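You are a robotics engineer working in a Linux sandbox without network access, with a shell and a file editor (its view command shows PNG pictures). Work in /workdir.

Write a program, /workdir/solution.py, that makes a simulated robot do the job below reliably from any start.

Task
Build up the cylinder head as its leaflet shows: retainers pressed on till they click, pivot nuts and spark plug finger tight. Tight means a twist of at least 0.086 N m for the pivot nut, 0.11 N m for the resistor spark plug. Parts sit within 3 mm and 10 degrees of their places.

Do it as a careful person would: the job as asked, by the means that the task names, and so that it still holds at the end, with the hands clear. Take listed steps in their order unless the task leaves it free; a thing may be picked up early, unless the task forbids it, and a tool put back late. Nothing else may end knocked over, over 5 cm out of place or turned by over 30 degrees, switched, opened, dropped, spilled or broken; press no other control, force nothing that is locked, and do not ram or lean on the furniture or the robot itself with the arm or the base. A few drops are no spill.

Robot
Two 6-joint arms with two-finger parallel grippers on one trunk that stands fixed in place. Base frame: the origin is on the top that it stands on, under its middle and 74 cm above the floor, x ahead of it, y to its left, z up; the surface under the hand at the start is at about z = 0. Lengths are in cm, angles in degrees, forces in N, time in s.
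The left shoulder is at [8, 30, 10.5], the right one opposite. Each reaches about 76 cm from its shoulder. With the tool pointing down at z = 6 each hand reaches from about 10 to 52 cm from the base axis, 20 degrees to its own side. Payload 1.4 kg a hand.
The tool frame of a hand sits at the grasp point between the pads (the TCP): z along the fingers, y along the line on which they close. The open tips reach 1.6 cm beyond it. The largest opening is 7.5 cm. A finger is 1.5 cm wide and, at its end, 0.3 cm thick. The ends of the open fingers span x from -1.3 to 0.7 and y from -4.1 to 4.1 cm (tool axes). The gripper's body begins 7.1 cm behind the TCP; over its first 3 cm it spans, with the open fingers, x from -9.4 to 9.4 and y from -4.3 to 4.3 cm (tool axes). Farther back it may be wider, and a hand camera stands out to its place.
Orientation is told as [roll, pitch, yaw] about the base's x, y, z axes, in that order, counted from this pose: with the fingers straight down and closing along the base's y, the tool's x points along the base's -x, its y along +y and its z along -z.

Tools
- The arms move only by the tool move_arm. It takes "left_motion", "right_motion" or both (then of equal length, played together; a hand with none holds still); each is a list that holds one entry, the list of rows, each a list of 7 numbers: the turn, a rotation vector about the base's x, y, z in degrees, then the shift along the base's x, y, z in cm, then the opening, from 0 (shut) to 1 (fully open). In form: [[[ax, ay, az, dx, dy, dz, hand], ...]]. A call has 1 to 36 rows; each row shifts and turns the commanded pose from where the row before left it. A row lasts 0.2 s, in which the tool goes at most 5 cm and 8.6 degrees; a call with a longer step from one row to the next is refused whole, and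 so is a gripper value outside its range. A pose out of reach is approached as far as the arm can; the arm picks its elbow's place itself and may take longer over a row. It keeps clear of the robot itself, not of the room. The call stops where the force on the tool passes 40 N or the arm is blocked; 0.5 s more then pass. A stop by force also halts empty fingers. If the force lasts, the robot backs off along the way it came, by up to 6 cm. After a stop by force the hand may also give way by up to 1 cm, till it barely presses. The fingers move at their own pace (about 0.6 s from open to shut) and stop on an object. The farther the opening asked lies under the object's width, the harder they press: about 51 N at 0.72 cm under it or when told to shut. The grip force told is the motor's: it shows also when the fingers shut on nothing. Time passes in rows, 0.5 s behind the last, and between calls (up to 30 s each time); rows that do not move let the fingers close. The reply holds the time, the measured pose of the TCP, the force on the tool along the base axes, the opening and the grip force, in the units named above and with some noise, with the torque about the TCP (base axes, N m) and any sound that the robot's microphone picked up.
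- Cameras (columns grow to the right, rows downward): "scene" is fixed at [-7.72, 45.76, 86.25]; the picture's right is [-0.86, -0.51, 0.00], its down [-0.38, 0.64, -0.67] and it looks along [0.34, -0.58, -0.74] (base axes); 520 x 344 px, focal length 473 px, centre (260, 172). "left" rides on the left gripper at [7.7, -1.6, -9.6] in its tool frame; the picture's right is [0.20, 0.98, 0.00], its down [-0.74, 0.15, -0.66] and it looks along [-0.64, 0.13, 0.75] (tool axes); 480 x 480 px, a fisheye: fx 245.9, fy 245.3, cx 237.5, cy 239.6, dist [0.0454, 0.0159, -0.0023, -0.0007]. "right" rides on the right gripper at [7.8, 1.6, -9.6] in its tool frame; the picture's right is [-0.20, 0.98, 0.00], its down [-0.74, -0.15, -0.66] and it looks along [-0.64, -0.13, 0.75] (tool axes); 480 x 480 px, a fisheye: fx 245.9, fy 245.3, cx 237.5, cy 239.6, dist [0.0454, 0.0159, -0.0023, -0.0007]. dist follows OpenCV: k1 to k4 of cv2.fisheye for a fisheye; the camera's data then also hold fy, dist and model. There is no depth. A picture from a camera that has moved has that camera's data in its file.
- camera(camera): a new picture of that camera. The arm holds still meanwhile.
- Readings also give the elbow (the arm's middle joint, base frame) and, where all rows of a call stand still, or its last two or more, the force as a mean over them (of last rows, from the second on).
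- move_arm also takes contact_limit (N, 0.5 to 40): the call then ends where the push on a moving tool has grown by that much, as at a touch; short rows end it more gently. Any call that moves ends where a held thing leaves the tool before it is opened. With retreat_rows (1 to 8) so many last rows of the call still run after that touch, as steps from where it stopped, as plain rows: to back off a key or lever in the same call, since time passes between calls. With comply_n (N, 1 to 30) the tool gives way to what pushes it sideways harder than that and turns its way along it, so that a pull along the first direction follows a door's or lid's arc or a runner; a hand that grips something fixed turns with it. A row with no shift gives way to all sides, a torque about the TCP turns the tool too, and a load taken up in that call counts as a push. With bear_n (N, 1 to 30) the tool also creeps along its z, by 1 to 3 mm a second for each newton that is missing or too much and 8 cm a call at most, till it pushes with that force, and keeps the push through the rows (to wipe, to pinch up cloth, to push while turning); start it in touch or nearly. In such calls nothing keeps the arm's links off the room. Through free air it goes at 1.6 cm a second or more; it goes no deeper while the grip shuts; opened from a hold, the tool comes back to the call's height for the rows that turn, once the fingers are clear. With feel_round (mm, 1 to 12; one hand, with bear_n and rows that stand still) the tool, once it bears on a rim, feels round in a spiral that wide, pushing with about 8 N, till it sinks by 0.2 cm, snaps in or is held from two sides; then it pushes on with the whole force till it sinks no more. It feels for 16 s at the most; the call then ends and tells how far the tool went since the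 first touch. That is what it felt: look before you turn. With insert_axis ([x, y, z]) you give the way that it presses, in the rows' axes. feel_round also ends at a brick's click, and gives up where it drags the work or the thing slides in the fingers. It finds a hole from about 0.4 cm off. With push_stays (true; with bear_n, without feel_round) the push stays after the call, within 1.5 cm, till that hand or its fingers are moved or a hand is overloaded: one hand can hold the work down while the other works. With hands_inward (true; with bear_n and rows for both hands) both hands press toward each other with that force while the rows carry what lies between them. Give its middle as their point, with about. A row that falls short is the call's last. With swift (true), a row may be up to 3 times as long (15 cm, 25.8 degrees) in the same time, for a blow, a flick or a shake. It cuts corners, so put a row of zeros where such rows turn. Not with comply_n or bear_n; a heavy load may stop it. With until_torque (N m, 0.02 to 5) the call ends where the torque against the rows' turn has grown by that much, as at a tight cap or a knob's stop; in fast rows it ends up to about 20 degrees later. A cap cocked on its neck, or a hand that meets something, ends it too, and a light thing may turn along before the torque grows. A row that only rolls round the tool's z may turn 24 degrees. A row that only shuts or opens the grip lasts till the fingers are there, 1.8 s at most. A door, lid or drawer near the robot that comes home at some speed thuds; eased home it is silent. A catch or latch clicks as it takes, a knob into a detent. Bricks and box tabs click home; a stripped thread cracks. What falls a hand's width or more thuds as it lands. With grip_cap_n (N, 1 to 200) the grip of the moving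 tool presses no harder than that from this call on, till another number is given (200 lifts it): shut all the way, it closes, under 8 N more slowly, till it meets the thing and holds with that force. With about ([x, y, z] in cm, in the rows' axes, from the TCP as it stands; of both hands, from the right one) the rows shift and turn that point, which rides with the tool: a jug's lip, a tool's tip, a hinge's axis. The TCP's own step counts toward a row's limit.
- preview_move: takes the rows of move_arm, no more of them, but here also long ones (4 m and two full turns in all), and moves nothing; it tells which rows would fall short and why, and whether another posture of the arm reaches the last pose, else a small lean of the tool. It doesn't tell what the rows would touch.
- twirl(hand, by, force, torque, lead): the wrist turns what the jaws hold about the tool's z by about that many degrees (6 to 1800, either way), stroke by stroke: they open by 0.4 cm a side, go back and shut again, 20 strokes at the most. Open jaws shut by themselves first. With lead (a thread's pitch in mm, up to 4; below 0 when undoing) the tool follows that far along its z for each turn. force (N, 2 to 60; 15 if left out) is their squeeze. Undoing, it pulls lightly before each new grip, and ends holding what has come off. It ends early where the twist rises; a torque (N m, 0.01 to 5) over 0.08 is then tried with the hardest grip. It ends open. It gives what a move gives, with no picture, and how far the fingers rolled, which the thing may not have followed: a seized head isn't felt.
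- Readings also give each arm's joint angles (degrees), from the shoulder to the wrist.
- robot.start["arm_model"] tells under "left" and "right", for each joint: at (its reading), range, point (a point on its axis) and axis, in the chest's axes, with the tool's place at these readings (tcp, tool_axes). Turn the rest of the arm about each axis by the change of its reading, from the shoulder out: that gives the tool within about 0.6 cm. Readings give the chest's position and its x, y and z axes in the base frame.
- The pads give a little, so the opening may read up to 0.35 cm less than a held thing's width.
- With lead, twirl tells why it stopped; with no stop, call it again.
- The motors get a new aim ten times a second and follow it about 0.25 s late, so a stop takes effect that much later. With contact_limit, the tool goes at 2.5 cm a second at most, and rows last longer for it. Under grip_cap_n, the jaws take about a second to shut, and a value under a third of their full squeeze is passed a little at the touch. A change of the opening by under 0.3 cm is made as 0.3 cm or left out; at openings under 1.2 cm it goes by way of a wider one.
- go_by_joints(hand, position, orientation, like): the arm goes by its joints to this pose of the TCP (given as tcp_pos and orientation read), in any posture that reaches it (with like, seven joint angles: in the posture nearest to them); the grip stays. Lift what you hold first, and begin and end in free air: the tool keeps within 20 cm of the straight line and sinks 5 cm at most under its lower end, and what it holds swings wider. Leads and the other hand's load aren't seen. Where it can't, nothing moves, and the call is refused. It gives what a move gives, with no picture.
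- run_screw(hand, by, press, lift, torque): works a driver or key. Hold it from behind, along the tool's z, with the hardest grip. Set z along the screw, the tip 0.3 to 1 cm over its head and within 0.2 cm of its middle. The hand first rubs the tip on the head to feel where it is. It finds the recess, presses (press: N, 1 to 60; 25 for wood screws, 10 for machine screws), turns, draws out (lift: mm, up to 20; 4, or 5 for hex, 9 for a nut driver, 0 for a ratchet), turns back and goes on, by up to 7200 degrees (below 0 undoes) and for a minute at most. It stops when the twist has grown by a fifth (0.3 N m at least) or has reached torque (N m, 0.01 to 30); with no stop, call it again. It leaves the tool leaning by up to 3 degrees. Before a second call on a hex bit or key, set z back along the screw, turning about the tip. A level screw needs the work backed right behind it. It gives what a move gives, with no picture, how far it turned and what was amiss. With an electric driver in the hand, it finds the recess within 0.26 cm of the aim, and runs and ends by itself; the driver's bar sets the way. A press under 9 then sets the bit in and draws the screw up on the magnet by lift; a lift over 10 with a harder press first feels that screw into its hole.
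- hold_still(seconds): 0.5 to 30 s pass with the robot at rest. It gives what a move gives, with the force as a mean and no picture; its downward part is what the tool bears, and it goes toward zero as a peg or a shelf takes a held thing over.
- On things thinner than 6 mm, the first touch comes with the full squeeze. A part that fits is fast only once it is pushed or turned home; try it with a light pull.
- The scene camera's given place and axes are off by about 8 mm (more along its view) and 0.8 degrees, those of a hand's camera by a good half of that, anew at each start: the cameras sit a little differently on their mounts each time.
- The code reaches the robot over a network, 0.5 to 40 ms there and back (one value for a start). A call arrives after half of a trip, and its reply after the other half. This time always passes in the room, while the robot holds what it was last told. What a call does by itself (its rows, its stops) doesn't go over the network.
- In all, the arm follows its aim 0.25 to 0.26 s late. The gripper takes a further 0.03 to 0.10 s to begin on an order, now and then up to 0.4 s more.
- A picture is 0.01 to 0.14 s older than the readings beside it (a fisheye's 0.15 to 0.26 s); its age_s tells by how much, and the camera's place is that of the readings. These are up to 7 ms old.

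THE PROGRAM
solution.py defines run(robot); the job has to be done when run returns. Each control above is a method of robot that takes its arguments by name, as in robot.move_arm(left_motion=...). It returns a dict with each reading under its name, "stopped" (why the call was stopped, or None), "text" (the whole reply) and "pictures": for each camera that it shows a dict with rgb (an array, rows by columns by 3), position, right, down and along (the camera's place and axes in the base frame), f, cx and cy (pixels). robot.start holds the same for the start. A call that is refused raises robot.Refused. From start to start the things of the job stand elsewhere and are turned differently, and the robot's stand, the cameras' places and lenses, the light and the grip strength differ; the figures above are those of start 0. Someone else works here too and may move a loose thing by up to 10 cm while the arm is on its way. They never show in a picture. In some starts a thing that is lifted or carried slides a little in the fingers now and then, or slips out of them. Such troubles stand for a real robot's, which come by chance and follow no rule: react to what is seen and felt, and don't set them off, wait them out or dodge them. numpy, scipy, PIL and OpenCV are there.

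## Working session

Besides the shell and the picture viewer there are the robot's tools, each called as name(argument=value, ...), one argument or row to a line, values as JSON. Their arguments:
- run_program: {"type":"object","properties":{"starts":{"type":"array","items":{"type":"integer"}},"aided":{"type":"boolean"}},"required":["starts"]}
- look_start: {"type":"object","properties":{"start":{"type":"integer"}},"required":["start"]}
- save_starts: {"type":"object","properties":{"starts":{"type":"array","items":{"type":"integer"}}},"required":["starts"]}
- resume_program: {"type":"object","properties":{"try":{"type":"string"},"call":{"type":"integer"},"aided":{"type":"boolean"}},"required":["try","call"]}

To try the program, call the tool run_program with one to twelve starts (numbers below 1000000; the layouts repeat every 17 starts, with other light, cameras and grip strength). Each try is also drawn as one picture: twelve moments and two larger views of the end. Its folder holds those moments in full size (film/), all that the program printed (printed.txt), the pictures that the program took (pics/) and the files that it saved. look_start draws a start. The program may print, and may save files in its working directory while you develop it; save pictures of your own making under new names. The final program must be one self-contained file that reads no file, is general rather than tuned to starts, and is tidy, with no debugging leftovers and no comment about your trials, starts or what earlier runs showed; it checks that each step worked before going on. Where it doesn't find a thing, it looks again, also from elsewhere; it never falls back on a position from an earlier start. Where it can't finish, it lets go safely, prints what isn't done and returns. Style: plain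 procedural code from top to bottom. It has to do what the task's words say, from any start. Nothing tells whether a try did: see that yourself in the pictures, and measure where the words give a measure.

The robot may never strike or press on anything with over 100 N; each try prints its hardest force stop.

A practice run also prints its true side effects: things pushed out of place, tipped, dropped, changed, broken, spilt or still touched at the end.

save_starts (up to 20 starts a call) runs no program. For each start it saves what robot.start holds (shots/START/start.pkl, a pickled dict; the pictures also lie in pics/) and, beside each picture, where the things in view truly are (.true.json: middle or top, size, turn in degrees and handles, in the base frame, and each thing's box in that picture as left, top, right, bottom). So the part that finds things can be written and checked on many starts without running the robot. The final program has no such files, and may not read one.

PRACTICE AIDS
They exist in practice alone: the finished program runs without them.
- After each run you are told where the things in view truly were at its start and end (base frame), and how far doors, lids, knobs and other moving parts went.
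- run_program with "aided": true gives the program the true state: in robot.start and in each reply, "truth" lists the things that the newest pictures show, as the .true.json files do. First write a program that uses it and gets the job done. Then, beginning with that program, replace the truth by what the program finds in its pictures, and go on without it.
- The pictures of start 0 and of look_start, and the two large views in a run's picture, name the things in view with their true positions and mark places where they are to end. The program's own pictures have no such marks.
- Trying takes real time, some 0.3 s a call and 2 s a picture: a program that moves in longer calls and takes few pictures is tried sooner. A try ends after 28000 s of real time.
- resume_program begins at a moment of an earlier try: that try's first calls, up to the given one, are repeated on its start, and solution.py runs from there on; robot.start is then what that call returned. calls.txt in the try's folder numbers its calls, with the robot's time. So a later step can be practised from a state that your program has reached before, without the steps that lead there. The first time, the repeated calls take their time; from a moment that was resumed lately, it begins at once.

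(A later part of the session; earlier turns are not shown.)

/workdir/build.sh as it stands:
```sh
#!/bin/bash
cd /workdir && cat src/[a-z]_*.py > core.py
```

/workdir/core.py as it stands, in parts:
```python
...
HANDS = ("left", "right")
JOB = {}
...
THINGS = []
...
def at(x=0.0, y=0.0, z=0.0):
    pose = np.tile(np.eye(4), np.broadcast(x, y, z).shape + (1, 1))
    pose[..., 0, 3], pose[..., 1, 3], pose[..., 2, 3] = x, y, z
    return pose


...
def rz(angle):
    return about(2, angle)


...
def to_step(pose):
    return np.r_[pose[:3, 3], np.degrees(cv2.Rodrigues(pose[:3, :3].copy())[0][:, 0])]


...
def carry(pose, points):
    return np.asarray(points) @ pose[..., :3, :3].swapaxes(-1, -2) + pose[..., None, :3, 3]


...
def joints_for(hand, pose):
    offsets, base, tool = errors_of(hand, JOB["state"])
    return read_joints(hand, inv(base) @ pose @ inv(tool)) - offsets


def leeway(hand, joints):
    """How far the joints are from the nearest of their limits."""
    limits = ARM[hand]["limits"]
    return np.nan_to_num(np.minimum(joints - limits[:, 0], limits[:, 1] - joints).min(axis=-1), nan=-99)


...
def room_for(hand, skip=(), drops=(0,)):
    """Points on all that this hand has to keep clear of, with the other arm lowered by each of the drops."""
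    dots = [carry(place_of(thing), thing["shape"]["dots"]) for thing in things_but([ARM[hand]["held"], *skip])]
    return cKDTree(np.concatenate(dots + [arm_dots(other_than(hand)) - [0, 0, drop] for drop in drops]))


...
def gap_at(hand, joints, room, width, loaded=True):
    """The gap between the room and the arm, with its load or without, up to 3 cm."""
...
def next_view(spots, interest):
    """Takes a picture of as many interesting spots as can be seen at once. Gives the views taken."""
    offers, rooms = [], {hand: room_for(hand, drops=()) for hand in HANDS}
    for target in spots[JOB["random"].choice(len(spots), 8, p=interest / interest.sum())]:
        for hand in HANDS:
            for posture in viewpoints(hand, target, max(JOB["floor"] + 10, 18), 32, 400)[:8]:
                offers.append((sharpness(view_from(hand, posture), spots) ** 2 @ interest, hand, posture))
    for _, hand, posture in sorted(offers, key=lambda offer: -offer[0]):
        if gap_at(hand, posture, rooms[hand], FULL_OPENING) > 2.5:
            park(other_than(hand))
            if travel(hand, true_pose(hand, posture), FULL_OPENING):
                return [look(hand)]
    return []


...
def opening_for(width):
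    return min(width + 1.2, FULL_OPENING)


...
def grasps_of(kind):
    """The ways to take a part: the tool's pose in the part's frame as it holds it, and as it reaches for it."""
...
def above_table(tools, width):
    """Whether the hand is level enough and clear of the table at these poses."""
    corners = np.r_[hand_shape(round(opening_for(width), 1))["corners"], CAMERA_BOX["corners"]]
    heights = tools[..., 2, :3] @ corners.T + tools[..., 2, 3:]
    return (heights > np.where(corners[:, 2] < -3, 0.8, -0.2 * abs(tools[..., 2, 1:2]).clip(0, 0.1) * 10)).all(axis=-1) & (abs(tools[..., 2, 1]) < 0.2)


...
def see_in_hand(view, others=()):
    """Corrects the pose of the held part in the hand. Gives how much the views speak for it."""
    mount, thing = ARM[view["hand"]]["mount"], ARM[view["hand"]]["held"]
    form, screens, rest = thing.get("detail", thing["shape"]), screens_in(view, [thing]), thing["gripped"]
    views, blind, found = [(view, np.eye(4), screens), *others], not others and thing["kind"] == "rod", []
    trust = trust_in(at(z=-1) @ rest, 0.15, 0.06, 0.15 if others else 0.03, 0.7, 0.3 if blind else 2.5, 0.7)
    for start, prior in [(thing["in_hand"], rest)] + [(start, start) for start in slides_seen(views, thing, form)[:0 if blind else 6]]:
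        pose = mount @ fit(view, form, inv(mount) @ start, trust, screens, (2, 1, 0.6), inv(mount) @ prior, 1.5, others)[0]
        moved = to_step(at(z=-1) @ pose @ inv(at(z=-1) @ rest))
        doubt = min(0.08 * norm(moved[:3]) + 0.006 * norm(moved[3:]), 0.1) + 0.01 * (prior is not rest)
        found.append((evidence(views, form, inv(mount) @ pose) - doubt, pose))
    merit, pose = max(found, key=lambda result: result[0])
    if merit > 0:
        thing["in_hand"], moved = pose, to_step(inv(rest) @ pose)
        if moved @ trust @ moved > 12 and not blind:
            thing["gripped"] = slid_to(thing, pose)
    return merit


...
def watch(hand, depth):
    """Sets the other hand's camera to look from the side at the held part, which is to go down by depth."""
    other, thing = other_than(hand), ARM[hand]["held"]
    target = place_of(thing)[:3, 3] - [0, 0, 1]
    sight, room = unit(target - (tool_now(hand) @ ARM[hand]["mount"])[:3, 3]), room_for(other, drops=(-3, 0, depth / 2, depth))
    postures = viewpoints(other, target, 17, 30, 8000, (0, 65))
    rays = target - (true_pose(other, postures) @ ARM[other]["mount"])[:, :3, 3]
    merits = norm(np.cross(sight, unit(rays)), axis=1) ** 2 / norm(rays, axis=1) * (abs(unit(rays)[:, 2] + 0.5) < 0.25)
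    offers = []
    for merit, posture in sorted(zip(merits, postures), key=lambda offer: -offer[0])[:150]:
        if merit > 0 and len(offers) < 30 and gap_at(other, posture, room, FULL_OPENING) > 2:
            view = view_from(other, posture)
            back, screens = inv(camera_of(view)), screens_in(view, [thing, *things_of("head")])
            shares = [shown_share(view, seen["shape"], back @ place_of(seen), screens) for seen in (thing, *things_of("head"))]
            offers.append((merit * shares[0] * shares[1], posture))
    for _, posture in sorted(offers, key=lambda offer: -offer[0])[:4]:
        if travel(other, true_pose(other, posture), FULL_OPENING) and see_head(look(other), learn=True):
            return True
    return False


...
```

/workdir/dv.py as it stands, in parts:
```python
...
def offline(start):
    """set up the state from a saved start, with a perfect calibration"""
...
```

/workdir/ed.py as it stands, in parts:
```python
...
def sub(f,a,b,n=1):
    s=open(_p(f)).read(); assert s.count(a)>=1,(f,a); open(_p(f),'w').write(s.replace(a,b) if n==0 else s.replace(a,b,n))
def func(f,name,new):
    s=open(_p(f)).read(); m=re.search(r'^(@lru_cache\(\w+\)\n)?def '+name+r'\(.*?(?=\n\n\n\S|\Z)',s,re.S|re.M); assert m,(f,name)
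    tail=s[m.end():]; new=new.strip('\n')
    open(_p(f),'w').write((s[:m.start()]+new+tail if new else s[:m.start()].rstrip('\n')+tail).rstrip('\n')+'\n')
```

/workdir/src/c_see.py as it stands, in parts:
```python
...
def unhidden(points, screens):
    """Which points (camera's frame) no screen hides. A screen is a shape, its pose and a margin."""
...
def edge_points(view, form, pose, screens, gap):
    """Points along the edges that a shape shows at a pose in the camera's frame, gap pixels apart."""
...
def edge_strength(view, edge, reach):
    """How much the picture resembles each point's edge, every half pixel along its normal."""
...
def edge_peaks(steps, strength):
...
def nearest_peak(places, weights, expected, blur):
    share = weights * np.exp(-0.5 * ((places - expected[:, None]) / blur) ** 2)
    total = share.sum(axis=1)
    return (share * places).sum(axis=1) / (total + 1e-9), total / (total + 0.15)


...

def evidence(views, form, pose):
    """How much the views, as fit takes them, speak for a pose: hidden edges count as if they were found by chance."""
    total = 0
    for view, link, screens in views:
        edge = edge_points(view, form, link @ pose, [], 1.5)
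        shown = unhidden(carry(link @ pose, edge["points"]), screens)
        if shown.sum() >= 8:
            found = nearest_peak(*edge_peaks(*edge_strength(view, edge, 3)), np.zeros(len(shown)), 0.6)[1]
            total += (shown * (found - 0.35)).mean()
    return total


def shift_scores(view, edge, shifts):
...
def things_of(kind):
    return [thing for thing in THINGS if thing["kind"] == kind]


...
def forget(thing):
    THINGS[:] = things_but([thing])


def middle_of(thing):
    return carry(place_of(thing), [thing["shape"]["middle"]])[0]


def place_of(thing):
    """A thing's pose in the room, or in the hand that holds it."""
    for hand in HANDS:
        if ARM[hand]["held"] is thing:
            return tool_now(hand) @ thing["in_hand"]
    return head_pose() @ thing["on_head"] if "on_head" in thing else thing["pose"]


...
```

```bash
cd /workdir && cat dv.py ed.py; ls runs | tail -30; ls runs/030_27* | head -20
```

```text
"""development harness: traces core.run"""
import sys,pickle,time,copy,os,json,traceback
sys.path.insert(0,'/workdir')
import numpy as np, core
from core import *
np.set_printoptions(precision=2,suppress=True,linewidth=200)
NAMES={'push rod guide':'guide','valve spring':'spring','push rod':'rod','rocker arm':'rocker','spring retainer':'retainer','pivot nut':'nut','resistor spark plug':'plug','cylinder head leaflet':'leaflet'}
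LOG=dict(views=[],calls=0,truth=None,stack=[],replies=[],infit=0)
def say(*a): print(f"[{LOG['calls']}]"+' '*len(LOG['stack']),*a)
class Spy:
    def __init__(s,robot,start=None): s.robot=robot; s.start=start or robot.start; s.Refused=robot.Refused; LOG['truth']=robot.start.get('truth')
    def __getattr__(s,n):
        def f(**k):
            try: r=getattr(s.robot,n)(**k)
            except s.Refused as e: say('REFUSED',n,e); raise
            LOG['calls']+=1
            if r.get('truth'): LOG['truth']=r['truth']
            LOG['replies'].append((LOG['calls'],n,'/'.join(LOG['stack']),{a:b for a,b in r.items() if a not in('pictures','truth','arm_model')},{h:ARM[h].get('command') for h in ARM}))
            if n!='camera':
                odd=[l for l in r['text'].split('\n') if l and not l.startswith(('left_','right_','chest','time_s','left joints','right joints','stops so'))]
                if odd: say('!',n,'/'.join(LOG['stack']),odd)
            return r
        return f
_view_of=core.view_of
def view_of2(hand,picture):
    v=_view_of(hand,picture)
    if 'view_from' not in LOG['stack']:
        v.update(tag='/'.join(LOG['stack'][-2:]),call=LOG['calls'],truth=LOG['truth'],state=JOB['state'].copy(),mount=ARM[hand].get('mount'),fits=[],
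             things=[{k:x for k,x in t.items() if k!='shape'} for t in THINGS],heads={h:ARM[h].get('head') for h in ARM},held={h:next((i for i,t in enumerate(THINGS) if t is ARM[h]['held']),None) for h in ARM},
             reply={a:b for a,b in JOB['reply'].items() if a.startswith(HANDS)}); LOG['views'].append(v)
        for old in LOG['views'][:-40]:
            if 'rgb' in old and old['call']>LOG.get('keep',1e9): old.pop('rgb'); old.pop('image')
    return v
core.view_of=view_of2
def kind_of(form): return next((k for k,s in SHAPES.items() if s is form),'coil' if len(form['firsts'])>60 else 'hand')
def wrap_fit(name):
    f=getattr(core,name)
    def g(view,form,*a,**k):
        LOG['infit']+=1
        try: r=f(view,form,*a,**k)
        finally: LOG['infit']-=1
        if not LOG['infit'] and 'fits' in view:
            if 'see_in_hand' not in LOG['stack']: view['fits'].append((kind_of(form),r[0],r[1])); LOG['score_'+('head' if form is SHAPES['head'] else 'part')]=r[1]
        return r
    setattr(core,name,g)
wrap_fit('fit'); wrap_fit('search')
def short(x):
    if isinstance(x,dict): return x.get('kind') or x.get('hand') or '{}'
    if isinstance(x,np.ndarray): return str(x[:3,3]) if x.shape==(4,4) else str(x) if x.size<7 else f'<{x.shape}>'
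    if isinstance(x,(float,np.floating)): return f'{x:.2f}'
    if isinstance(x,(tuple,list)): return '('+','.join(map(short,x))+')' if len(x)<6 else f'<{len(x)}>'
    return str(x)
def trace(name,after=None,enter=False):
    if not hasattr(core,name): return
    f=getattr(core,name)
    def g(*a,**k):
        if enter: say(name,*map(short,a),'...')
        LOG['stack'].append(name); t=time.process_time()
        try: r=f(*a,**k)
        finally: LOG['stack'].pop()
        t=time.process_time()-t
        x=after(r,*a) if after else ''
        if x is not None: say(name,*([] if enter else map(short,a)),'->',short(r),x,f'({t:.0f}s)' if t>2 else '')
        return r
    setattr(core,name,g)
quiet=lambda *a:None
def status(h):
    r=JOB['reply']; return f"F {r[h+'_force']} w {r[h+'_grip_width']}"
def tr(kind,near=None):
    T=[t for t in LOG['truth'] or [] if NAMES.get(t['name'])==kind]
    if near is not None and T: T=[min(T,key=lambda t:norm(np.array(t['centre'])-near))]
    return ' '.join(f"T{t['centre']} y{t['yaw']} t{t['tilt']} z{t['foot_top_z']}" for t in T)
def trt(thing): return tr(thing['kind'],middle_of(thing))
def listing(*a): return '\n'+'\n'.join(f"      {t['kind']} {middle_of(t)} {t.get('merit',0):.2f} {trt(t)}" for t in loose_things())
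def descr_move(r,thing,place):
    if r[1] is None: return ''
    g=grasps_of(thing['kind']); g=g[r[2]%len(g)]; z=(thing['pose']@g['reaching'])[:3,2]
    return f"at {middle_of(thing)} lean {np.degrees(np.arccos(-z[2])):.0f} tilt {g.get('tilt')} w {g['width']}"
def loc(r,h,*a):
    t=ARM[h]['held']; return f"tilt {r[:2,2]*57.3} s {LOG.get('score_head',0):.2f} {LOG.get('score_part',0):.2f} ih {to_step(at(z=-1)@t['in_hand']@inv(at(z=-1)@t['taken']))[[0,1,2,4]]} {status(h)} {trt(t)}"
for n in ('view_from','align','settle','wiggle','reach_for','next_view','let_go','park','calibrate_arm','look_out','scan'): trace(n,quiet)
def in_hand(r,view,others=()):
    a=ARM[view['hand']]; pose=inv(a['mount'])@a['held']['in_hand']; LOG['score_part']=r
    for v,link,_ in [(view,np.eye(4),0),*others]: v['fits'].append((a['held']['kind'],link@pose,r))
trace('see_in_hand',in_hand)
trace('travel',lambda r,*a:None if r else 'NO WAY')
trace('see_head',lambda r,*a:None if r else f"score {LOG['score_head']:.2f}")
trace('see_on_table',lambda r,v,t,*a:f"{max(f[2] for f in v['fits'][-12:] if f[0]!='stand'):.2f} {middle_of(t)}"+('' if r else ' '+trt(t)))
trace('find_head',lambda r:f"{JOB['state'][36:]} {[t['pose'][:2,3] for t in things_of('leaflet')]} {tr('leaflet')}")
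trace('find_stand',lambda r,*a:f"{[t['pose'][:2,3] for t in things_of('rod')]} {tr('rod')}")
trace('see_seated',lambda r,h,t,*a:trt(t)); trace('rise',lambda *a:None)
trace('survey',listing); trace('choose_move',descr_move); trace('locate',loc)
trace('pick',lambda r,h,t,*a:status(h)+' '+trt(t)); trace('feel_table',lambda r,h,*a:f"{carry(tool_now(h),hand_shape(round(width_now(h),1))['corners'])[:,2].min():.2f}")
for n in ('set_down','empty_hand','make_room','watch','press','choose_turn','tighten','insert','pass_gates','check_part','seated','clear_off','take_off'): trace(n)
def ckpt(name):
    J={k:v for k,v in JOB.items() if k not in('robot','reply')}
    pickle.dump((J,ARM,THINGS,LOG['calls'],{k:v for k,v in JOB['robot'].start.items()}),open(f'ck{name}.pkl','wb'))
STEPS=[(kind,place) for kind,part in PARTS.items() for place in part['places']]
_fit_part=core.fit_part
def fit_part2(kind,place,*a):
    n=STEPS.index((kind,place)); ckpt(n); LOG.setdefault('keep',LOG['calls']); print(f"=== step {n} {kind} {place} call {LOG['calls']} t {JOB['reply']['time_s']} cpu {time.process_time():.0f}")
    if n>=LOG.get('stop',99): raise StopIteration
    return _fit_part(kind,place,*a)
core.fit_part=fit_part2
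def save():
    pickle.dump(dict(pics=[{k:x for k,x in v.items() if k not in('image','rgb')} for v in LOG['views']],arm={h:{k:x for k,x in ARM[h].items() if k!='held'} for h in ARM},state=JOB.get('state'),replies=LOG['replies']),open('data.pkl','wb'))
def guarded(f):
    out=sys.stdout; sys.stdout=open('log.txt','w',buffering=1)
    try: f()
    except StopIteration: pass
    except Exception: print(traceback.format_exc())
    finally: save(); print('END calls',LOG['calls'],'pics',len(LOG['views']),'t',JOB['reply']['time_s'],'cpu',round(time.process_time())); sys.stdout=out; print(*[l for l in open('log.txt') if l.startswith(('Not done','END','FAILED'))],sep='')
def run(robot): guarded(lambda:core.run(Spy(robot)))
def restore(robot,run,n):
    J,A,T,c,start=pickle.load(open(f'/workdir/runs/{run}/ck{n}.pkl','rb')); JOB.update(J,robot=Spy(robot,start),reply=robot.start); ARM.update(A); THINGS[:]=T; LOG['calls']=c
    for t in THINGS: t['shape']=SHAPES[t['kind']]
def resume(robot,run,n,stop=99):
    restore(robot,run,n); LOG['stop']=stop
    def go():
        for s in STEPS[n:]:
            if not core.fit_part(*s): print('FAILED',s); break
        for h in HANDS: core.empty_hand(h); core.park(h)
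    guarded(go)
def true_part(t):
    k=NAMES[t['name']]; x,y,z=t['centre']; yaw=t['yaw']
    if k=='guide': return at(x,y)@rz(yaw+90)@at(-1)
    if k=='rocker': return at(x,y)@rz(yaw+90)@at(.2)
    if k=='nut': return at(x,y,.75)@rz(yaw-90)@ry(90)@at(z=-1.15)
    if k=='plug': return at(x,y,.97)@rz(yaw-90)@ry(90)@at(z=-3.65)
    if k=='rod': return at(x,y,.4)
    if k=='leaflet': return at(x,y)@rz(yaw+90)
    return at(x,y)
class Fake:
    def __init__(s,start): s.start=start
def offline(start):
    """set up the state from a saved start, with a perfect calibration"""
    d=pickle.load(open(f'/workdir/shots/{start}/start.pkl','rb'))
    T=json.load(open(f'/workdir/shots/{start}/pics/000_scene.true.json'))['things']
    JOB.update(reply=d,robot=Fake(d),state=np.zeros(39),floor=3,lost=[],random=np.random.default_rng(0)); THINGS.clear(); add_thing('mast',pose=at())
    for h in HANDS: learn_arm(h,d); ARM[h]['mount']=MOUNT[h]; add_thing('shoulder',pose=at(*ARM[h]['base']))
    rods=np.mean([t['centre'] for t in T if t['name']=='push rod'],axis=0)
    JOB['state'][36:38]=rods[:2]-[4.1,-17.9]
    add_thing('head',on_head=at()); add_thing('stand',pose=at(*rods[:2]))
    for t in T:
        k=NAMES[t['name']]; add_thing(k,pose=true_part(t),tried=[],**({} if k=='leaflet' else dict(hole=0) if k=='rod' else dict(merit=2)))
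def load(run):
    D=pickle.load(open(f'/workdir/runs/{run}/data.pkl','rb')); ARM.update(D['arm']); JOB['state']=D['state']
    for h in ARM: ARM[h]['held']=None
    files=sorted((f for f in os.listdir(f'/workdir/runs/{run}/pics') if f.endswith('png') and not f.startswith('000')),key=lambda f:int(f.split('_')[0]))
    for p,f in zip([p for p in D['pics'] if p['call']][::-1],files[::-1]): p['file']=f
    return D
def enter(run,v):
    """the state in which a view was taken"""
    v['rgb']=cv2.imread(f"/workdir/runs/{run}/pics/{v['file']}")[:,:,::-1].copy(); v['image']=v['rgb'].astype(np.float32)
    JOB.update(state=v['state'].copy(),reply=v['reply']); THINGS[:]=[dict(t,shape=SHAPES[t['kind']]) for t in v['things']]
    for h in ARM: ARM[h]['head']=v['heads'].get(h); ARM[h]['held']=None if v['held'].get(h) is None else THINGS[v['held'][h]]
    return v
import re
def _p(f): return 'src/'+f+('' if f.endswith('.py') else '.py')
def sub(f,a,b,n=1):
    s=open(_p(f)).read(); assert s.count(a)>=1,(f,a); open(_p(f),'w').write(s.replace(a,b) if n==0 else s.replace(a,b,n))
def func(f,name,new):
    s=open(_p(f)).read(); m=re.search(r'^(@lru_cache\(\w+\)\n)?def '+name+r'\(.*?(?=\n\n\n\S|\Z)',s,re.S|re.M); assert m,(f,name)
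    tail=s[m.end():]; new=new.strip('\n')
    open(_p(f),'w').write((s[:m.start()]+new+tail if new else s[:m.start()].rstrip('\n')+tail).rstrip('\n')+'\n')
027_start22
027_start23
027_start24
027_start25
027_start26
028_start6
029_start0
029_start1
029_start10
029_start11
029_start12
029_start2
029_start3
029_start4
029_start5
029_start6
029_start7
029_start9
030_start27
030_start28
030_start29
030_start30
030_start31
030_start32
030_start33
030_start34
030_start35
030_start36
030_start37
030_start38ls: cannot access 'runs/030_27*': No such file or directory
```

```bash
cd /workdir && cat t_hand.py t_hand4.py t_watch.py show.py
```

```text
"""replays the in-hand fits of runs against the truth"""
from dv import *
import glob,collections
def replay(run):
    D=load(run); P=D['pics']; T0=pickle.load(open(f'runs/{run}/ck0.pkl','rb'))[4]['truth']
    rods=[t['centre'] for t in T0 if t['name']=='push rod']
    if len(rods)<2: return []
    origin=np.r_[np.mean(rods,axis=0)[:2]-[4.1,-17.9],0].round(); out=[]; kept=None
    for i,v in enumerate(P):
        if v['tag']=='insert': kept=None; n=0
        if not v['tag'].endswith('locate') or v['held'][v['hand']] is None: continue
        n+=1
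        if kinds and v['things'][v['held'][v['hand']]]['kind'] not in kinds: continue
        if n>7: continue
        hand=v['hand']; side=P[i+1] if i+1<len(P) and P[i+1]['tag']==v['tag'] and P[i+1]['hand']!=hand else None
        if side: enter(run,side)
        enter(run,v); thing=ARM[hand]['held']
        if kept: thing.update(kept)
        see_head(v); others=[]
        if side and not SINGLE:
            link=inv(camera_of(side))@ARM[side['hand']]['head']@inv(ARM[hand]['head'])@camera_of(v); others=[(side,link,screens_in(side,[thing]))]
        s=core.see_in_hand(v,others); kept={k:thing[k] for k in('in_hand','gripped')}
        pose=held_on_head(hand); mid=carry(pose,[thing['shape']['middle']])[0]+origin
        T=[t for t in (side or v)['truth']+v['truth'] if NAMES.get(t['name'])==thing['kind']]
        if not T: continue
        t=min(T,key=lambda t:norm(t['centre']-mid)); e=mid-t['centre']; tilt=np.degrees(np.arccos(min(pose[2,2],1)))
        if norm(e)<4: out.append((run,v['call'],thing['kind'],bool(others),e,tilt-t['tilt'],s))
    return out
SINGLE=os.environ.get('SINGLE'); kinds=os.environ.get('KINDS')
from multiprocessing import Pool
R=sum(Pool(2).map(replay,[r[5:] for a in sys.argv[1:] for r in sorted(glob.glob('runs/'+a)) if os.path.exists(r+'/ck0.pkl')]),[])
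for kind in PARTS:
    for two in (True,False):
        X=[r for r in R if r[2]==kind and r[3]==two]
        if X:
            e=np.array([r[4] for r in X]); med=np.median(e,axis=0); d=e-med; t=abs(np.array([r[5] for r in X])); sc=[r[6] for r in X]
            bad=[(r[0][2:],r[1]) for r,x,tt in zip(X,d,t) if norm(x)>.45 or tt>7]
            print(kind,'two' if two else 'one',len(X),'bias',med,'xy90',np.percentile(norm(d[:,:2],axis=1),90).round(2),'z90',np.percentile(abs(d[:,2]),90).round(2),'tilt90',np.percentile(t,90).round(1),'score',np.percentile(sc,[5,50]),'bad',len(bad),bad[:3])
import pickle,numpy as np,itertools
R=pickle.load(open('hand3.pkl','rb')); K=sorted({r[2] for r in R})
bad=lambda c:(c[...,8]>.3)|(c[...,9]>6)
print('n',{k:sum(r[2]==k for r in R)//2 for k in K})
for n in(4,7,11): print('oracle',n,[{k:int(sum(bad(r[4][:n]).all() for r in R if r[2]==k and r[3]==t)) for k in K} for t in(0,1)])
print('first',{k:int(sum(bad(r[4][0]) for r in R if r[2]==k and r[3]==0)) for k in K})
res=[]
for c,p,w,a,b,cap,m in itertools.product((0,.3,.45,.55),(0,.5,1),(.5,1,2),(0,.03,.08),(.003,.006),(.1,.2),(.005,.03)):
    cnt=np.zeros((2,len(K)),int)
    for _,_,k,t,C in R:
        e=0
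        for o,ww in((0,1),(3,w)):
            e=e+ww*(C[:,o+2]/np.maximum(C[:,o+1],1)-c)*(C[:,o+1]/np.maximum(C[:,o],1))**p*(C[:,o+1]>=8)
        e=e*2/(1+w)-np.minimum(a*C[:,6]+b*C[:,7],cap)-m*(np.arange(len(C))>0)
        cnt[t,K.index(k)]+=bad(C[e.argmax()])
    res.append((4*cnt[0].sum()+cnt[1].sum(),(c,p,w,a,b,cap,m),cnt.tolist()))
for r in sorted(res)[:8]: print(*r)
import sys,pickle
from dv import *
import dv
def check(run):
    D=load(run); start=pickle.load(open(f'runs/{run}/ck0.pkl','rb'))[4]
    JOB.update(robot=Fake(start),floor=3,random=np.random.default_rng(0))
    for v in D['pics']:
        if v['tag']=='insert' and v['call']:
            enter(run,v); hand=v['hand']; thing=ARM[hand]['held']
            if not thing: continue
            part=PARTS[thing['kind']]; depth=part['gates'][0]+.55-part['seat']+1
            other=other_than(hand)
            target = place_of(thing)[:3, 3] - [0, 0, 1]
            sight, room = unit(target - (tool_now(hand) @ ARM[hand]["mount"])[:3, 3]), room_for(other, drops=(-3, 0, depth / 2, depth))
            room0=room_for(other,drops=())
            postures = viewpoints(other, target, 17, 30, 8000, (0, 65))
            rays = target - (true_pose(other, postures) @ ARM[other]["mount"])[:, :3, 3]
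            merits = norm(np.cross(sight, unit(rays)), axis=1) ** 2 / norm(rays, axis=1) * (abs(unit(rays)[:, 2] + 0.5) < 0.25)
            o=np.argsort(-merits); o=o[merits[o]>0]
            g=np.array([gap_at(other,postures[k],room,7.5) for k in o]); g0=np.array([gap_at(other,postures[k],room0,7.5) for k in o])
            print(run,v['call'],hand,thing['kind'],len(postures),len(o),'free150',(g[:150]>2).sum(),'all',(g>2).sum(),'>.5',(g>.5).sum(),'static',(g0>2).sum(),'best',round(merits[o[0]],3),'best free',merits[o][g>2][:1].round(3),merits[o][g>.5][:1].round(3))
for r in sys.argv[1:]: check(r)
"""show.py RUN calls cols [crop radius] -> v/a.png ; calls: python expr of call numbers, or a:b"""
from dv import *
run=sys.argv[1]; D=load(run); P=D['pics']; a=sys.argv[2]; cols=int(sys.argv[3]); R=int(sys.argv[4]) if len(sys.argv)>4 else 0
P=[p for p in P if int(a.split(':')[0])<=p['call']<=int(a.split(':')[1])] if ':' in a else [p for p in P if p['call'] in list(eval(a+','))]
I=[]; S=400 if cols>3 else 480
for v in P:
    enter(run,v); im=v['rgb'][:,:,::-1]; k=4 if R else 2; im=cv2.resize(im,None,fx=k,fy=k,interpolation=cv2.INTER_CUBIC); c=np.array([240,300.])
    for kind,pose,score in v['fits']:
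        if kind=='hand' or kind=='coil' and score<max(f[2] for f in v['fits'] if f[0]=='coil'): continue
        kind=kind.replace('coil','spring')
        e=edge_points(v,SHAPES[kind],pose,[],2.5 if R else 3)
        if not os.environ.get('BARE'):
            for p in e['pixels']: cv2.circle(im,tuple(((p+.5)*k-.5).round().astype(int).tolist()),1,(0,255,0) if kind=='head' else (0,0,255),-1)
        if len(e['pixels']): c=e['pixels'].mean(0)
    if R:
        c=c.clip(R,480-R).astype(int); im=im[(c[1]-R)*k:(c[1]+R)*k,(c[0]-R)*k:(c[0]+R)*k]
    im=cv2.resize(im,(S,S),interpolation=cv2.INTER_AREA)
    cv2.putText(im,f"{v['call']} {v['hand'][0]} {v['tag']} "+' '.join(f'{s:.2f}' for _,_,s in v['fits'][-3:]),(3,S-6),0,.45,(0,255,255),1); I.append(im)
I+=[0*I[0]]*(-len(I)%cols)
cv2.imwrite('/workdir/v/a.png',np.vstack([np.hstack(I[k:k+cols]) for k in range(0,len(I),cols)]))
```

```bash
cd /workdir && cat > e1.py <<'EOF'
from ed import *
func('c_see','evidence','''
def evidence(views, form, pose):
    """How much the views, as fit takes them, speak for a pose: hidden edges count as if they were found by chance."""
    total = 0
    for weight, (view, link, screens) in zip((1,) if len(views) == 1 else (0.67, 1.33), views):
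        edge = edge_points(view, form, link @ pose, [], 1.5)
        shown = unhidden(carry(link @ pose, edge["points"]), screens)
        if shown.sum() >= 8:
            found = nearest_peak(*edge_peaks(*edge_strength(view, edge, 3)), np.zeros(len(shown)), 0.6)[1]
            total += weight * (shown * (found - 0.55)).mean()
    return total
''')
sub('g_handle','[:0 if blind else 6]','[:0 if blind else 10]')
sub('g_handle','doubt = min(0.08 * norm(moved[:3]) + 0.006 * norm(moved[3:]), 0.1) + 0.01 * (prior is not rest)','doubt = min(0.03 * norm(moved[:3]) + 0.006 * norm(moved[3:]), 0.2) + 0.03 * (prior is not rest)')
sub('g_handle','    if merit > 0:\n        thing["in_hand"], moved','    if merit > -0.2 * len(views):\n        thing["in_hand"], moved')
sub('h_fit','key=lambda offer: -offer[0])[:150]:','key=lambda offer: -offer[0]):')
EOF
python e1.py && ./build.sh && export OMP_NUM_THREADS=1 && time python t_hand.py '030_*'; cat t_plan.py; python t_watch.py 030_start28 | head -12
```

```text
guide two 35 bias [-0.01 -0.02 -0.1 ] xy90 0.07 z90 0.06 tilt90 1.2 score [0.06 0.16] bad 0 []
guide one 31 bias [-0.02  0.02 -0.09] xy90 0.1 z90 0.11 tilt90 1.3 score [0.11 0.17] bad 0 []
spring two 62 bias [-0.12 -0.03  0.07] xy90 0.28 z90 0.29 tilt90 2.4 score [-0.01  0.04] bad 4 [('0_start27', 143), ('0_start29', 184), ('0_start29', 189)]
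spring one 51 bias [-0.06  0.01  0.01] xy90 0.31 z90 0.34 tilt90 2.8 score [-0.06  0.01] bad 6 [('0_start30', 249), ('0_start30', 266), ('0_start30', 268)]
retainer two 24 bias [-0.04 -0.03 -0.07] xy90 0.1 z90 0.13 tilt90 2.3 score [0.03 0.08] bad 0 []
retainer one 98 bias [-0.13  0.02 -0.01] xy90 0.17 z90 0.13 tilt90 3.9 score [0.06 0.11] bad 7 [('0_start27', 420), ('0_start27', 426), ('0_start27', 430)]
rod two 19 bias [ 0.06  0.01 -0.1 ] xy90 0.13 z90 0.18 tilt90 1.1 score [0.07 0.29] bad 0 []
rod one 88 bias [-0.   -0.03 -0.08] xy90 0.31 z90 0.26 tilt90 3.0 score [0.04 0.12] bad 7 [('0_start30', 701), ('0_start30', 702), ('0_start30', 703)]
rocker two 61 bias [-0.03 -0.01 -0.12] xy90 0.12 z90 0.11 tilt90 1.6 score [0.1  0.16] bad 0 []
nut two 26 bias [ 0.01 -0.   -0.1 ] xy90 0.08 z90 0.13 tilt90 1.8 score [0.01 0.14] bad 0 []
nut one 22 bias [-0.02  0.02 -0.08] xy90 0.21 z90 0.1 tilt90 6.2 score [-0.02  0.07] bad 2 [('0_start34', 824), ('0_start34', 826)]
plug two 7 bias [-0.05  0.   -0.11] xy90 0.16 z90 0.08 tilt90 2.9 score [-0.01  0.1 ] bad 0 []
plug one 19 bias [0.04 0.01 0.04] xy90 0.23 z90 0.28 tilt90 5.1 score [-0.12 -0.03] bad 1 [('0_start34', 958)]
from dv import *
for s in map(int,sys.argv[1:]):
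    offline(s); print('start',s,JOB['state'][36:],len(THINGS)); core.choose_move=choose_move
    for kind,place in STEPS:
        th=[t for t in things_of(kind) if 'on_head' not in t]
        if not th: print('  missing',kind); continue
        th=th[0]; out=[];t0=time.time(); p0=th['pose'][:2,3].round()
        for n in range(4):
            m=choose_move(th,place)
            if m[1] is None: out.append('NONE'); break
            out.append(f"{m[0]:.1f} {m[1]} "+descr_move(m,th,place).split('] ')[1])
            if m[3] is None: break
            th['pose']=m[3]
        th['on_head']=seats_at(kind,place)[0]@at(z=-2.8*(kind=='rod'))
        if len(out)>1 or 'NONE' in out or float(out[0].split()[0])>2.5 or time.time()-t0>3: print('  ',kind,p0,out,round(time.time()-t0,1))
030_start28 80 left guide 1507 1129 free150 0 all 38 >.5 112 static 1017 best 0.061 best free [0.04] [0.04]
030_start28 114 right spring 1793 1243 free150 0 all 65 >.5 142 static 1059 best 0.055 best free [0.04] [0.04]
030_start28 144 left spring 1650 1190 free150 0 all 56 >.5 131 static 950 best 0.06 best free [0.04] [0.04]
030_start28 170 left retainer 1739 1230 free150 0 all 58 >.5 151 static 1073 best 0.061 best free [0.04] [0.04]
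030_start28 206 left retainer 1669 1255 free150 0 all 88 >.5 185 static 1072 best 0.061 best free [0.04] [0.04]
030_start28 277 right rod 2016 1362 free150 0 all 69 >.5 176 static 946 best 0.056 best free [0.04] [0.04]
030_start28 315 right rod 2071 1448 free150 0 all 83 >.5 223 static 1076 best 0.057 best free [0.04] [0.04]
real	2m10.484s
user	4m4.281s
sys	0m6.986s
```

look_start(
  start=8,
)

```text
time_s: 0.0
left_tcp_pos: [39.34, 29.61, 11.43]
left_orientation: [-0.3, 1.7, 0.2]
left_force: [0.9, -0.1, 0.8]
left_wrist_torque: [-0.01, 0.02, 0.01]
left_grip_width: 7.51
left_grasp_force: 0.1
left_joint angles: [0.4, 25.2, 0.0, 76.5, 80.1, 89.6, 0.7]
left_elbow: [19.19, 29.88, 34.4]
right_tcp_pos: [39.78, -29.51, 12.01]
right_orientation: [0.4, 1.5, -0.1]
right_force: [-0.4, 0.4, 0.0]
right_wrist_torque: [0.02, -0.04, -0.03]
right_grip_width: 7.51
right_grasp_force: 0.1
right_joint angles: [0.5, 26.1, 0.0, 73.7, 81.6, 89.6, 0.6]
right_elbow: [19.59, -29.89, 34.19]
chest position: [0.01, 0.0, 10.49]
chest axes: [[1.0, 0.0, 0.0], [0.0, 1.0, 0.0], [0.0, 0.0, 1.0]]
pictures: runs/031_start8/pics/000_scene.png, runs/031_start8/pics/000_right.png, runs/031_start8/pics/000_left.png
```

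View /workdir/runs/031_start8/pics/000_scene.png

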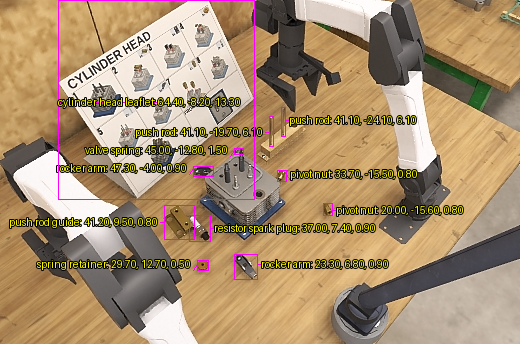

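```bash
cd /workdir && export OMP_NUM_THREADS=1 && python - <<'EOF'
from dv import *
offline(8)
print(JOB['state'][36:])
for t in THINGS: print(t['kind'],middle_of(t), round(to_step(place_of(t))[5]))
EOF
python t_plan.py 8
```

```text
[37. -4.  0.]
mast [ 0.  0. 25.] 0
shoulder [ 6.01 30.    8.  ] 0
shoulder [  6.01 -30.     8.  ] 0
head [34.98 -4.    6.97] 0
stand [ 41.1  -24.07   1.3 ] 0
guide [41.19  9.46  0.81] -99
spring [46.8 18.7  1.5] 0
rod [ 41.1  -19.7    6.15] 0
rocker [23.41  6.79  0.84] -7
spring [ 45.  -12.8   1.5] 0
rod [ 41.1  -24.1    6.15] 0
rocker [47.39 -3.93  0.84] 37
retainer [37.1  19.2   0.45] 0
nut [ 33.71 -15.53   0.75] -51
retainer [29.7  12.7   0.45] 0
nut [ 19.97 -15.58   0.75] 109
plug [37.    7.4   0.97] 123
leaflet [64.39 -8.2  13.22] 5
start 8 [37. -4.  0.] 18
   guide [41. 10.] ['12.9 left lean 30 tilt 0 w 6.62'] 0.6
   spring [47. 19.] ['5.4 left lean 25 tilt 0 w 2.1'] 1.0
   spring [ 45. -13.] ['5.0 right lean 20 tilt 0 w 2.1'] 0.5
   retainer [37. 19.] ['5.3 left lean 25 tilt 0 w 2.2'] 0.9
   retainer [30. 13.] ['5.1 left lean 20 tilt 0 w 2.2'] 1.5
   rod [ 41. -20.] ['5.5 right lean 25 tilt 0 w 0.6'] 0.1
   rod [ 41. -24.] ['5.5 right lean 30 tilt 0 w 0.6'] 0.1
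   rocker [23.  7.] ['5.0 right lean 20 tilt 0 w 1.94'] 0.2
   rocker [47. -4.] ['NONE'] 0.5
   nut [ 33. -14.] ['7.4 right lean 30 tilt 0 w 1.73'] 0.2
   nut [ 21. -16.] ['6.9 left lean 40 tilt 0 w 1.73'] 0.1
   plug [41.  7.] ['6.8 right lean 45 tilt 0 w 2.17'] 0.1
```

```bash
cd /workdir && export OMP_NUM_THREADS=1 && python - <<'EOF'
from dv import *
offline(8)
th=things_of('rocker')[1]
for t in THINGS[:]:
    if t['kind'] in('guide','spring','retainer','rod'): forget(t)
out=[]
for h in HANDS:
    room=room_for(h,[th],drops=())
    for n,g in enumerate(grasps_of('rocker')):
        tool=th['pose']@g['reaching']
        lw=min(leeway(h,joints_for(h,at(z=z)@tool)) for z in (0,4.5))
        if lw>-3 and above_table(tool,g['width']):
            gap=min(gap_at(h,j,room,opening_for(g['width']),False) for j in joints_for(h,at(z=np.linspace(0,4.5,4))@tool))
            out.append((round(gap,2),round(float(lw),1),h,g['width'],g['tilt'],tool[:3,2].round(2),tool[:3,0].round(2)))
for o in sorted(out,key=lambda o:-min(o[0]*5,o[1]))[:12]: print(*o)
print(len(out))
EOF
```

```text
-0.26 3.5 right 1.94 0 [ 0.14  0.1  -0.98] [-0.79 -0.59 -0.17]
-0.08 -1.3 right 5.95 0 [ 0.1  -0.14 -0.98] [-0.59  0.79 -0.17]
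-0.36 17.5 right 1.94 10 [ 0.11  0.29 -0.95] [-0.8  -0.55 -0.25]
-0.37 -0.5 right 5.95 0 [ 0.16 -0.21 -0.97] [-0.58  0.77 -0.26]
-0.41 14.0 right 1.8 0 [ 0.14  0.1  -0.98] [-0.79 -0.59 -0.17]
0.21 -2.7 right 5.95 0 [ 0.05 -0.07 -1.  ] [-0.6   0.8  -0.09]
-0.57 1.4 left 1.94 10 [-0.04 -0.24 -0.97] [ 0.8   0.57 -0.17]
-0.57 39.3 right 1.94 10 [ 0.24  0.38 -0.89] [-0.77 -0.49 -0.42]
-0.66 29.1 right 1.94 10 [ 0.17  0.34 -0.93] [-0.79 -0.52 -0.34]
-0.77 48.8 right 1.94 10 [ 0.31  0.42 -0.85] [-0.74 -0.45 -0.49]
-0.82 25.1 right 1.8 0 [ 0.21  0.16 -0.97] [-0.77 -0.58 -0.26]
-0.85 6.3 left 1.8 10 [ 0.03 -0.19 -0.98] [ 0.8   0.59 -0.09]
55
```

```bash
cd /workdir && export OMP_NUM_THREADS=1 && python - <<'EOF'
from dv import *
offline(8)
th=things_of('rocker')[1]
for t in THINGS[:]:
    if t['kind'] in('guide','spring','retainer','rod'): forget(t)
out=[]
for h in HANDS:
  room=room_for(h,[th],drops=())
  for tw in (-25,-15,0,15,25):
    for n,g in enumerate(grasps_of('rocker')):
        tool=th['pose']@g['reaching']; p=tool[:3,3]; tool=at(*p)@rz(tw)@at(*-p)@tool
        lw=min(leeway(h,joints_for(h,at(z=z)@tool)) for z in (0,4.5))
        if lw>0 and above_table(tool,g['width']):
            gap=min(gap_at(h,j,room,opening_for(g['width']),False) for j in joints_for(h,at(z=np.linspace(0,4.5,4))@tool))
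            out.append((round(gap,2),round(float(lw),1),h,g['width'],g['tilt'],tw,tool[:3,2].round(2),tool[:3,0].round(2)))
for o in sorted(out,key=lambda o:-min(o[0]*5,o[1]))[:14]: print(*o)
print(len(out))
EOF
```

```text
1.23 15.2 right 1.94 10 25 [ 0.02  0.38 -0.93] [-0.49 -0.8  -0.34]
1.18 14.7 left 1.94 -10 25 [ 0.07 -0.23 -0.97] [-0.49 -0.86  0.17]
1.0 16.1 left 1.94 -10 25 [ 0.03 -0.31 -0.95] [-0.49 -0.83  0.25]
0.98 21.7 right 1.94 10 15 [ 0.08  0.37 -0.93] [-0.63 -0.7  -0.34]
0.97 25.7 right 1.94 10 25 [ 0.06  0.45 -0.89] [-0.49 -0.77 -0.42]
0.94 8.6 right 1.94 10 15 [ 0.03  0.31 -0.95] [-0.63 -0.73 -0.25]
0.9 12.9 left 1.94 -10 25 [ 0.11 -0.16 -0.98] [-0.48 -0.87  0.09]
0.78 4.9 left 1.94 -10 15 [ 0.08 -0.18 -0.98] [-0.63 -0.78  0.09]
0.76 17.0 right 1.94 0 25 [ 0.12  0.23 -0.97] [-0.45 -0.85 -0.26]
0.72 35.0 right 1.94 10 25 [ 0.1   0.51 -0.85] [-0.48 -0.72 -0.49]
0.72 24.1 right 1.8 0 25 [ 0.16  0.3  -0.94] [-0.44 -0.83 -0.34]
0.69 11.3 left 1.8 -10 25 [ 0.11 -0.16 -0.98] [-0.48 -0.87  0.09]
0.67 10.6 left 1.94 -10 25 [ 0.15 -0.08 -0.98] [-0.47 -0.88 -0.  ]
0.67 32.1 right 1.94 10 15 [ 0.14  0.43 -0.89] [-0.62 -0.67 -0.42]
265
```

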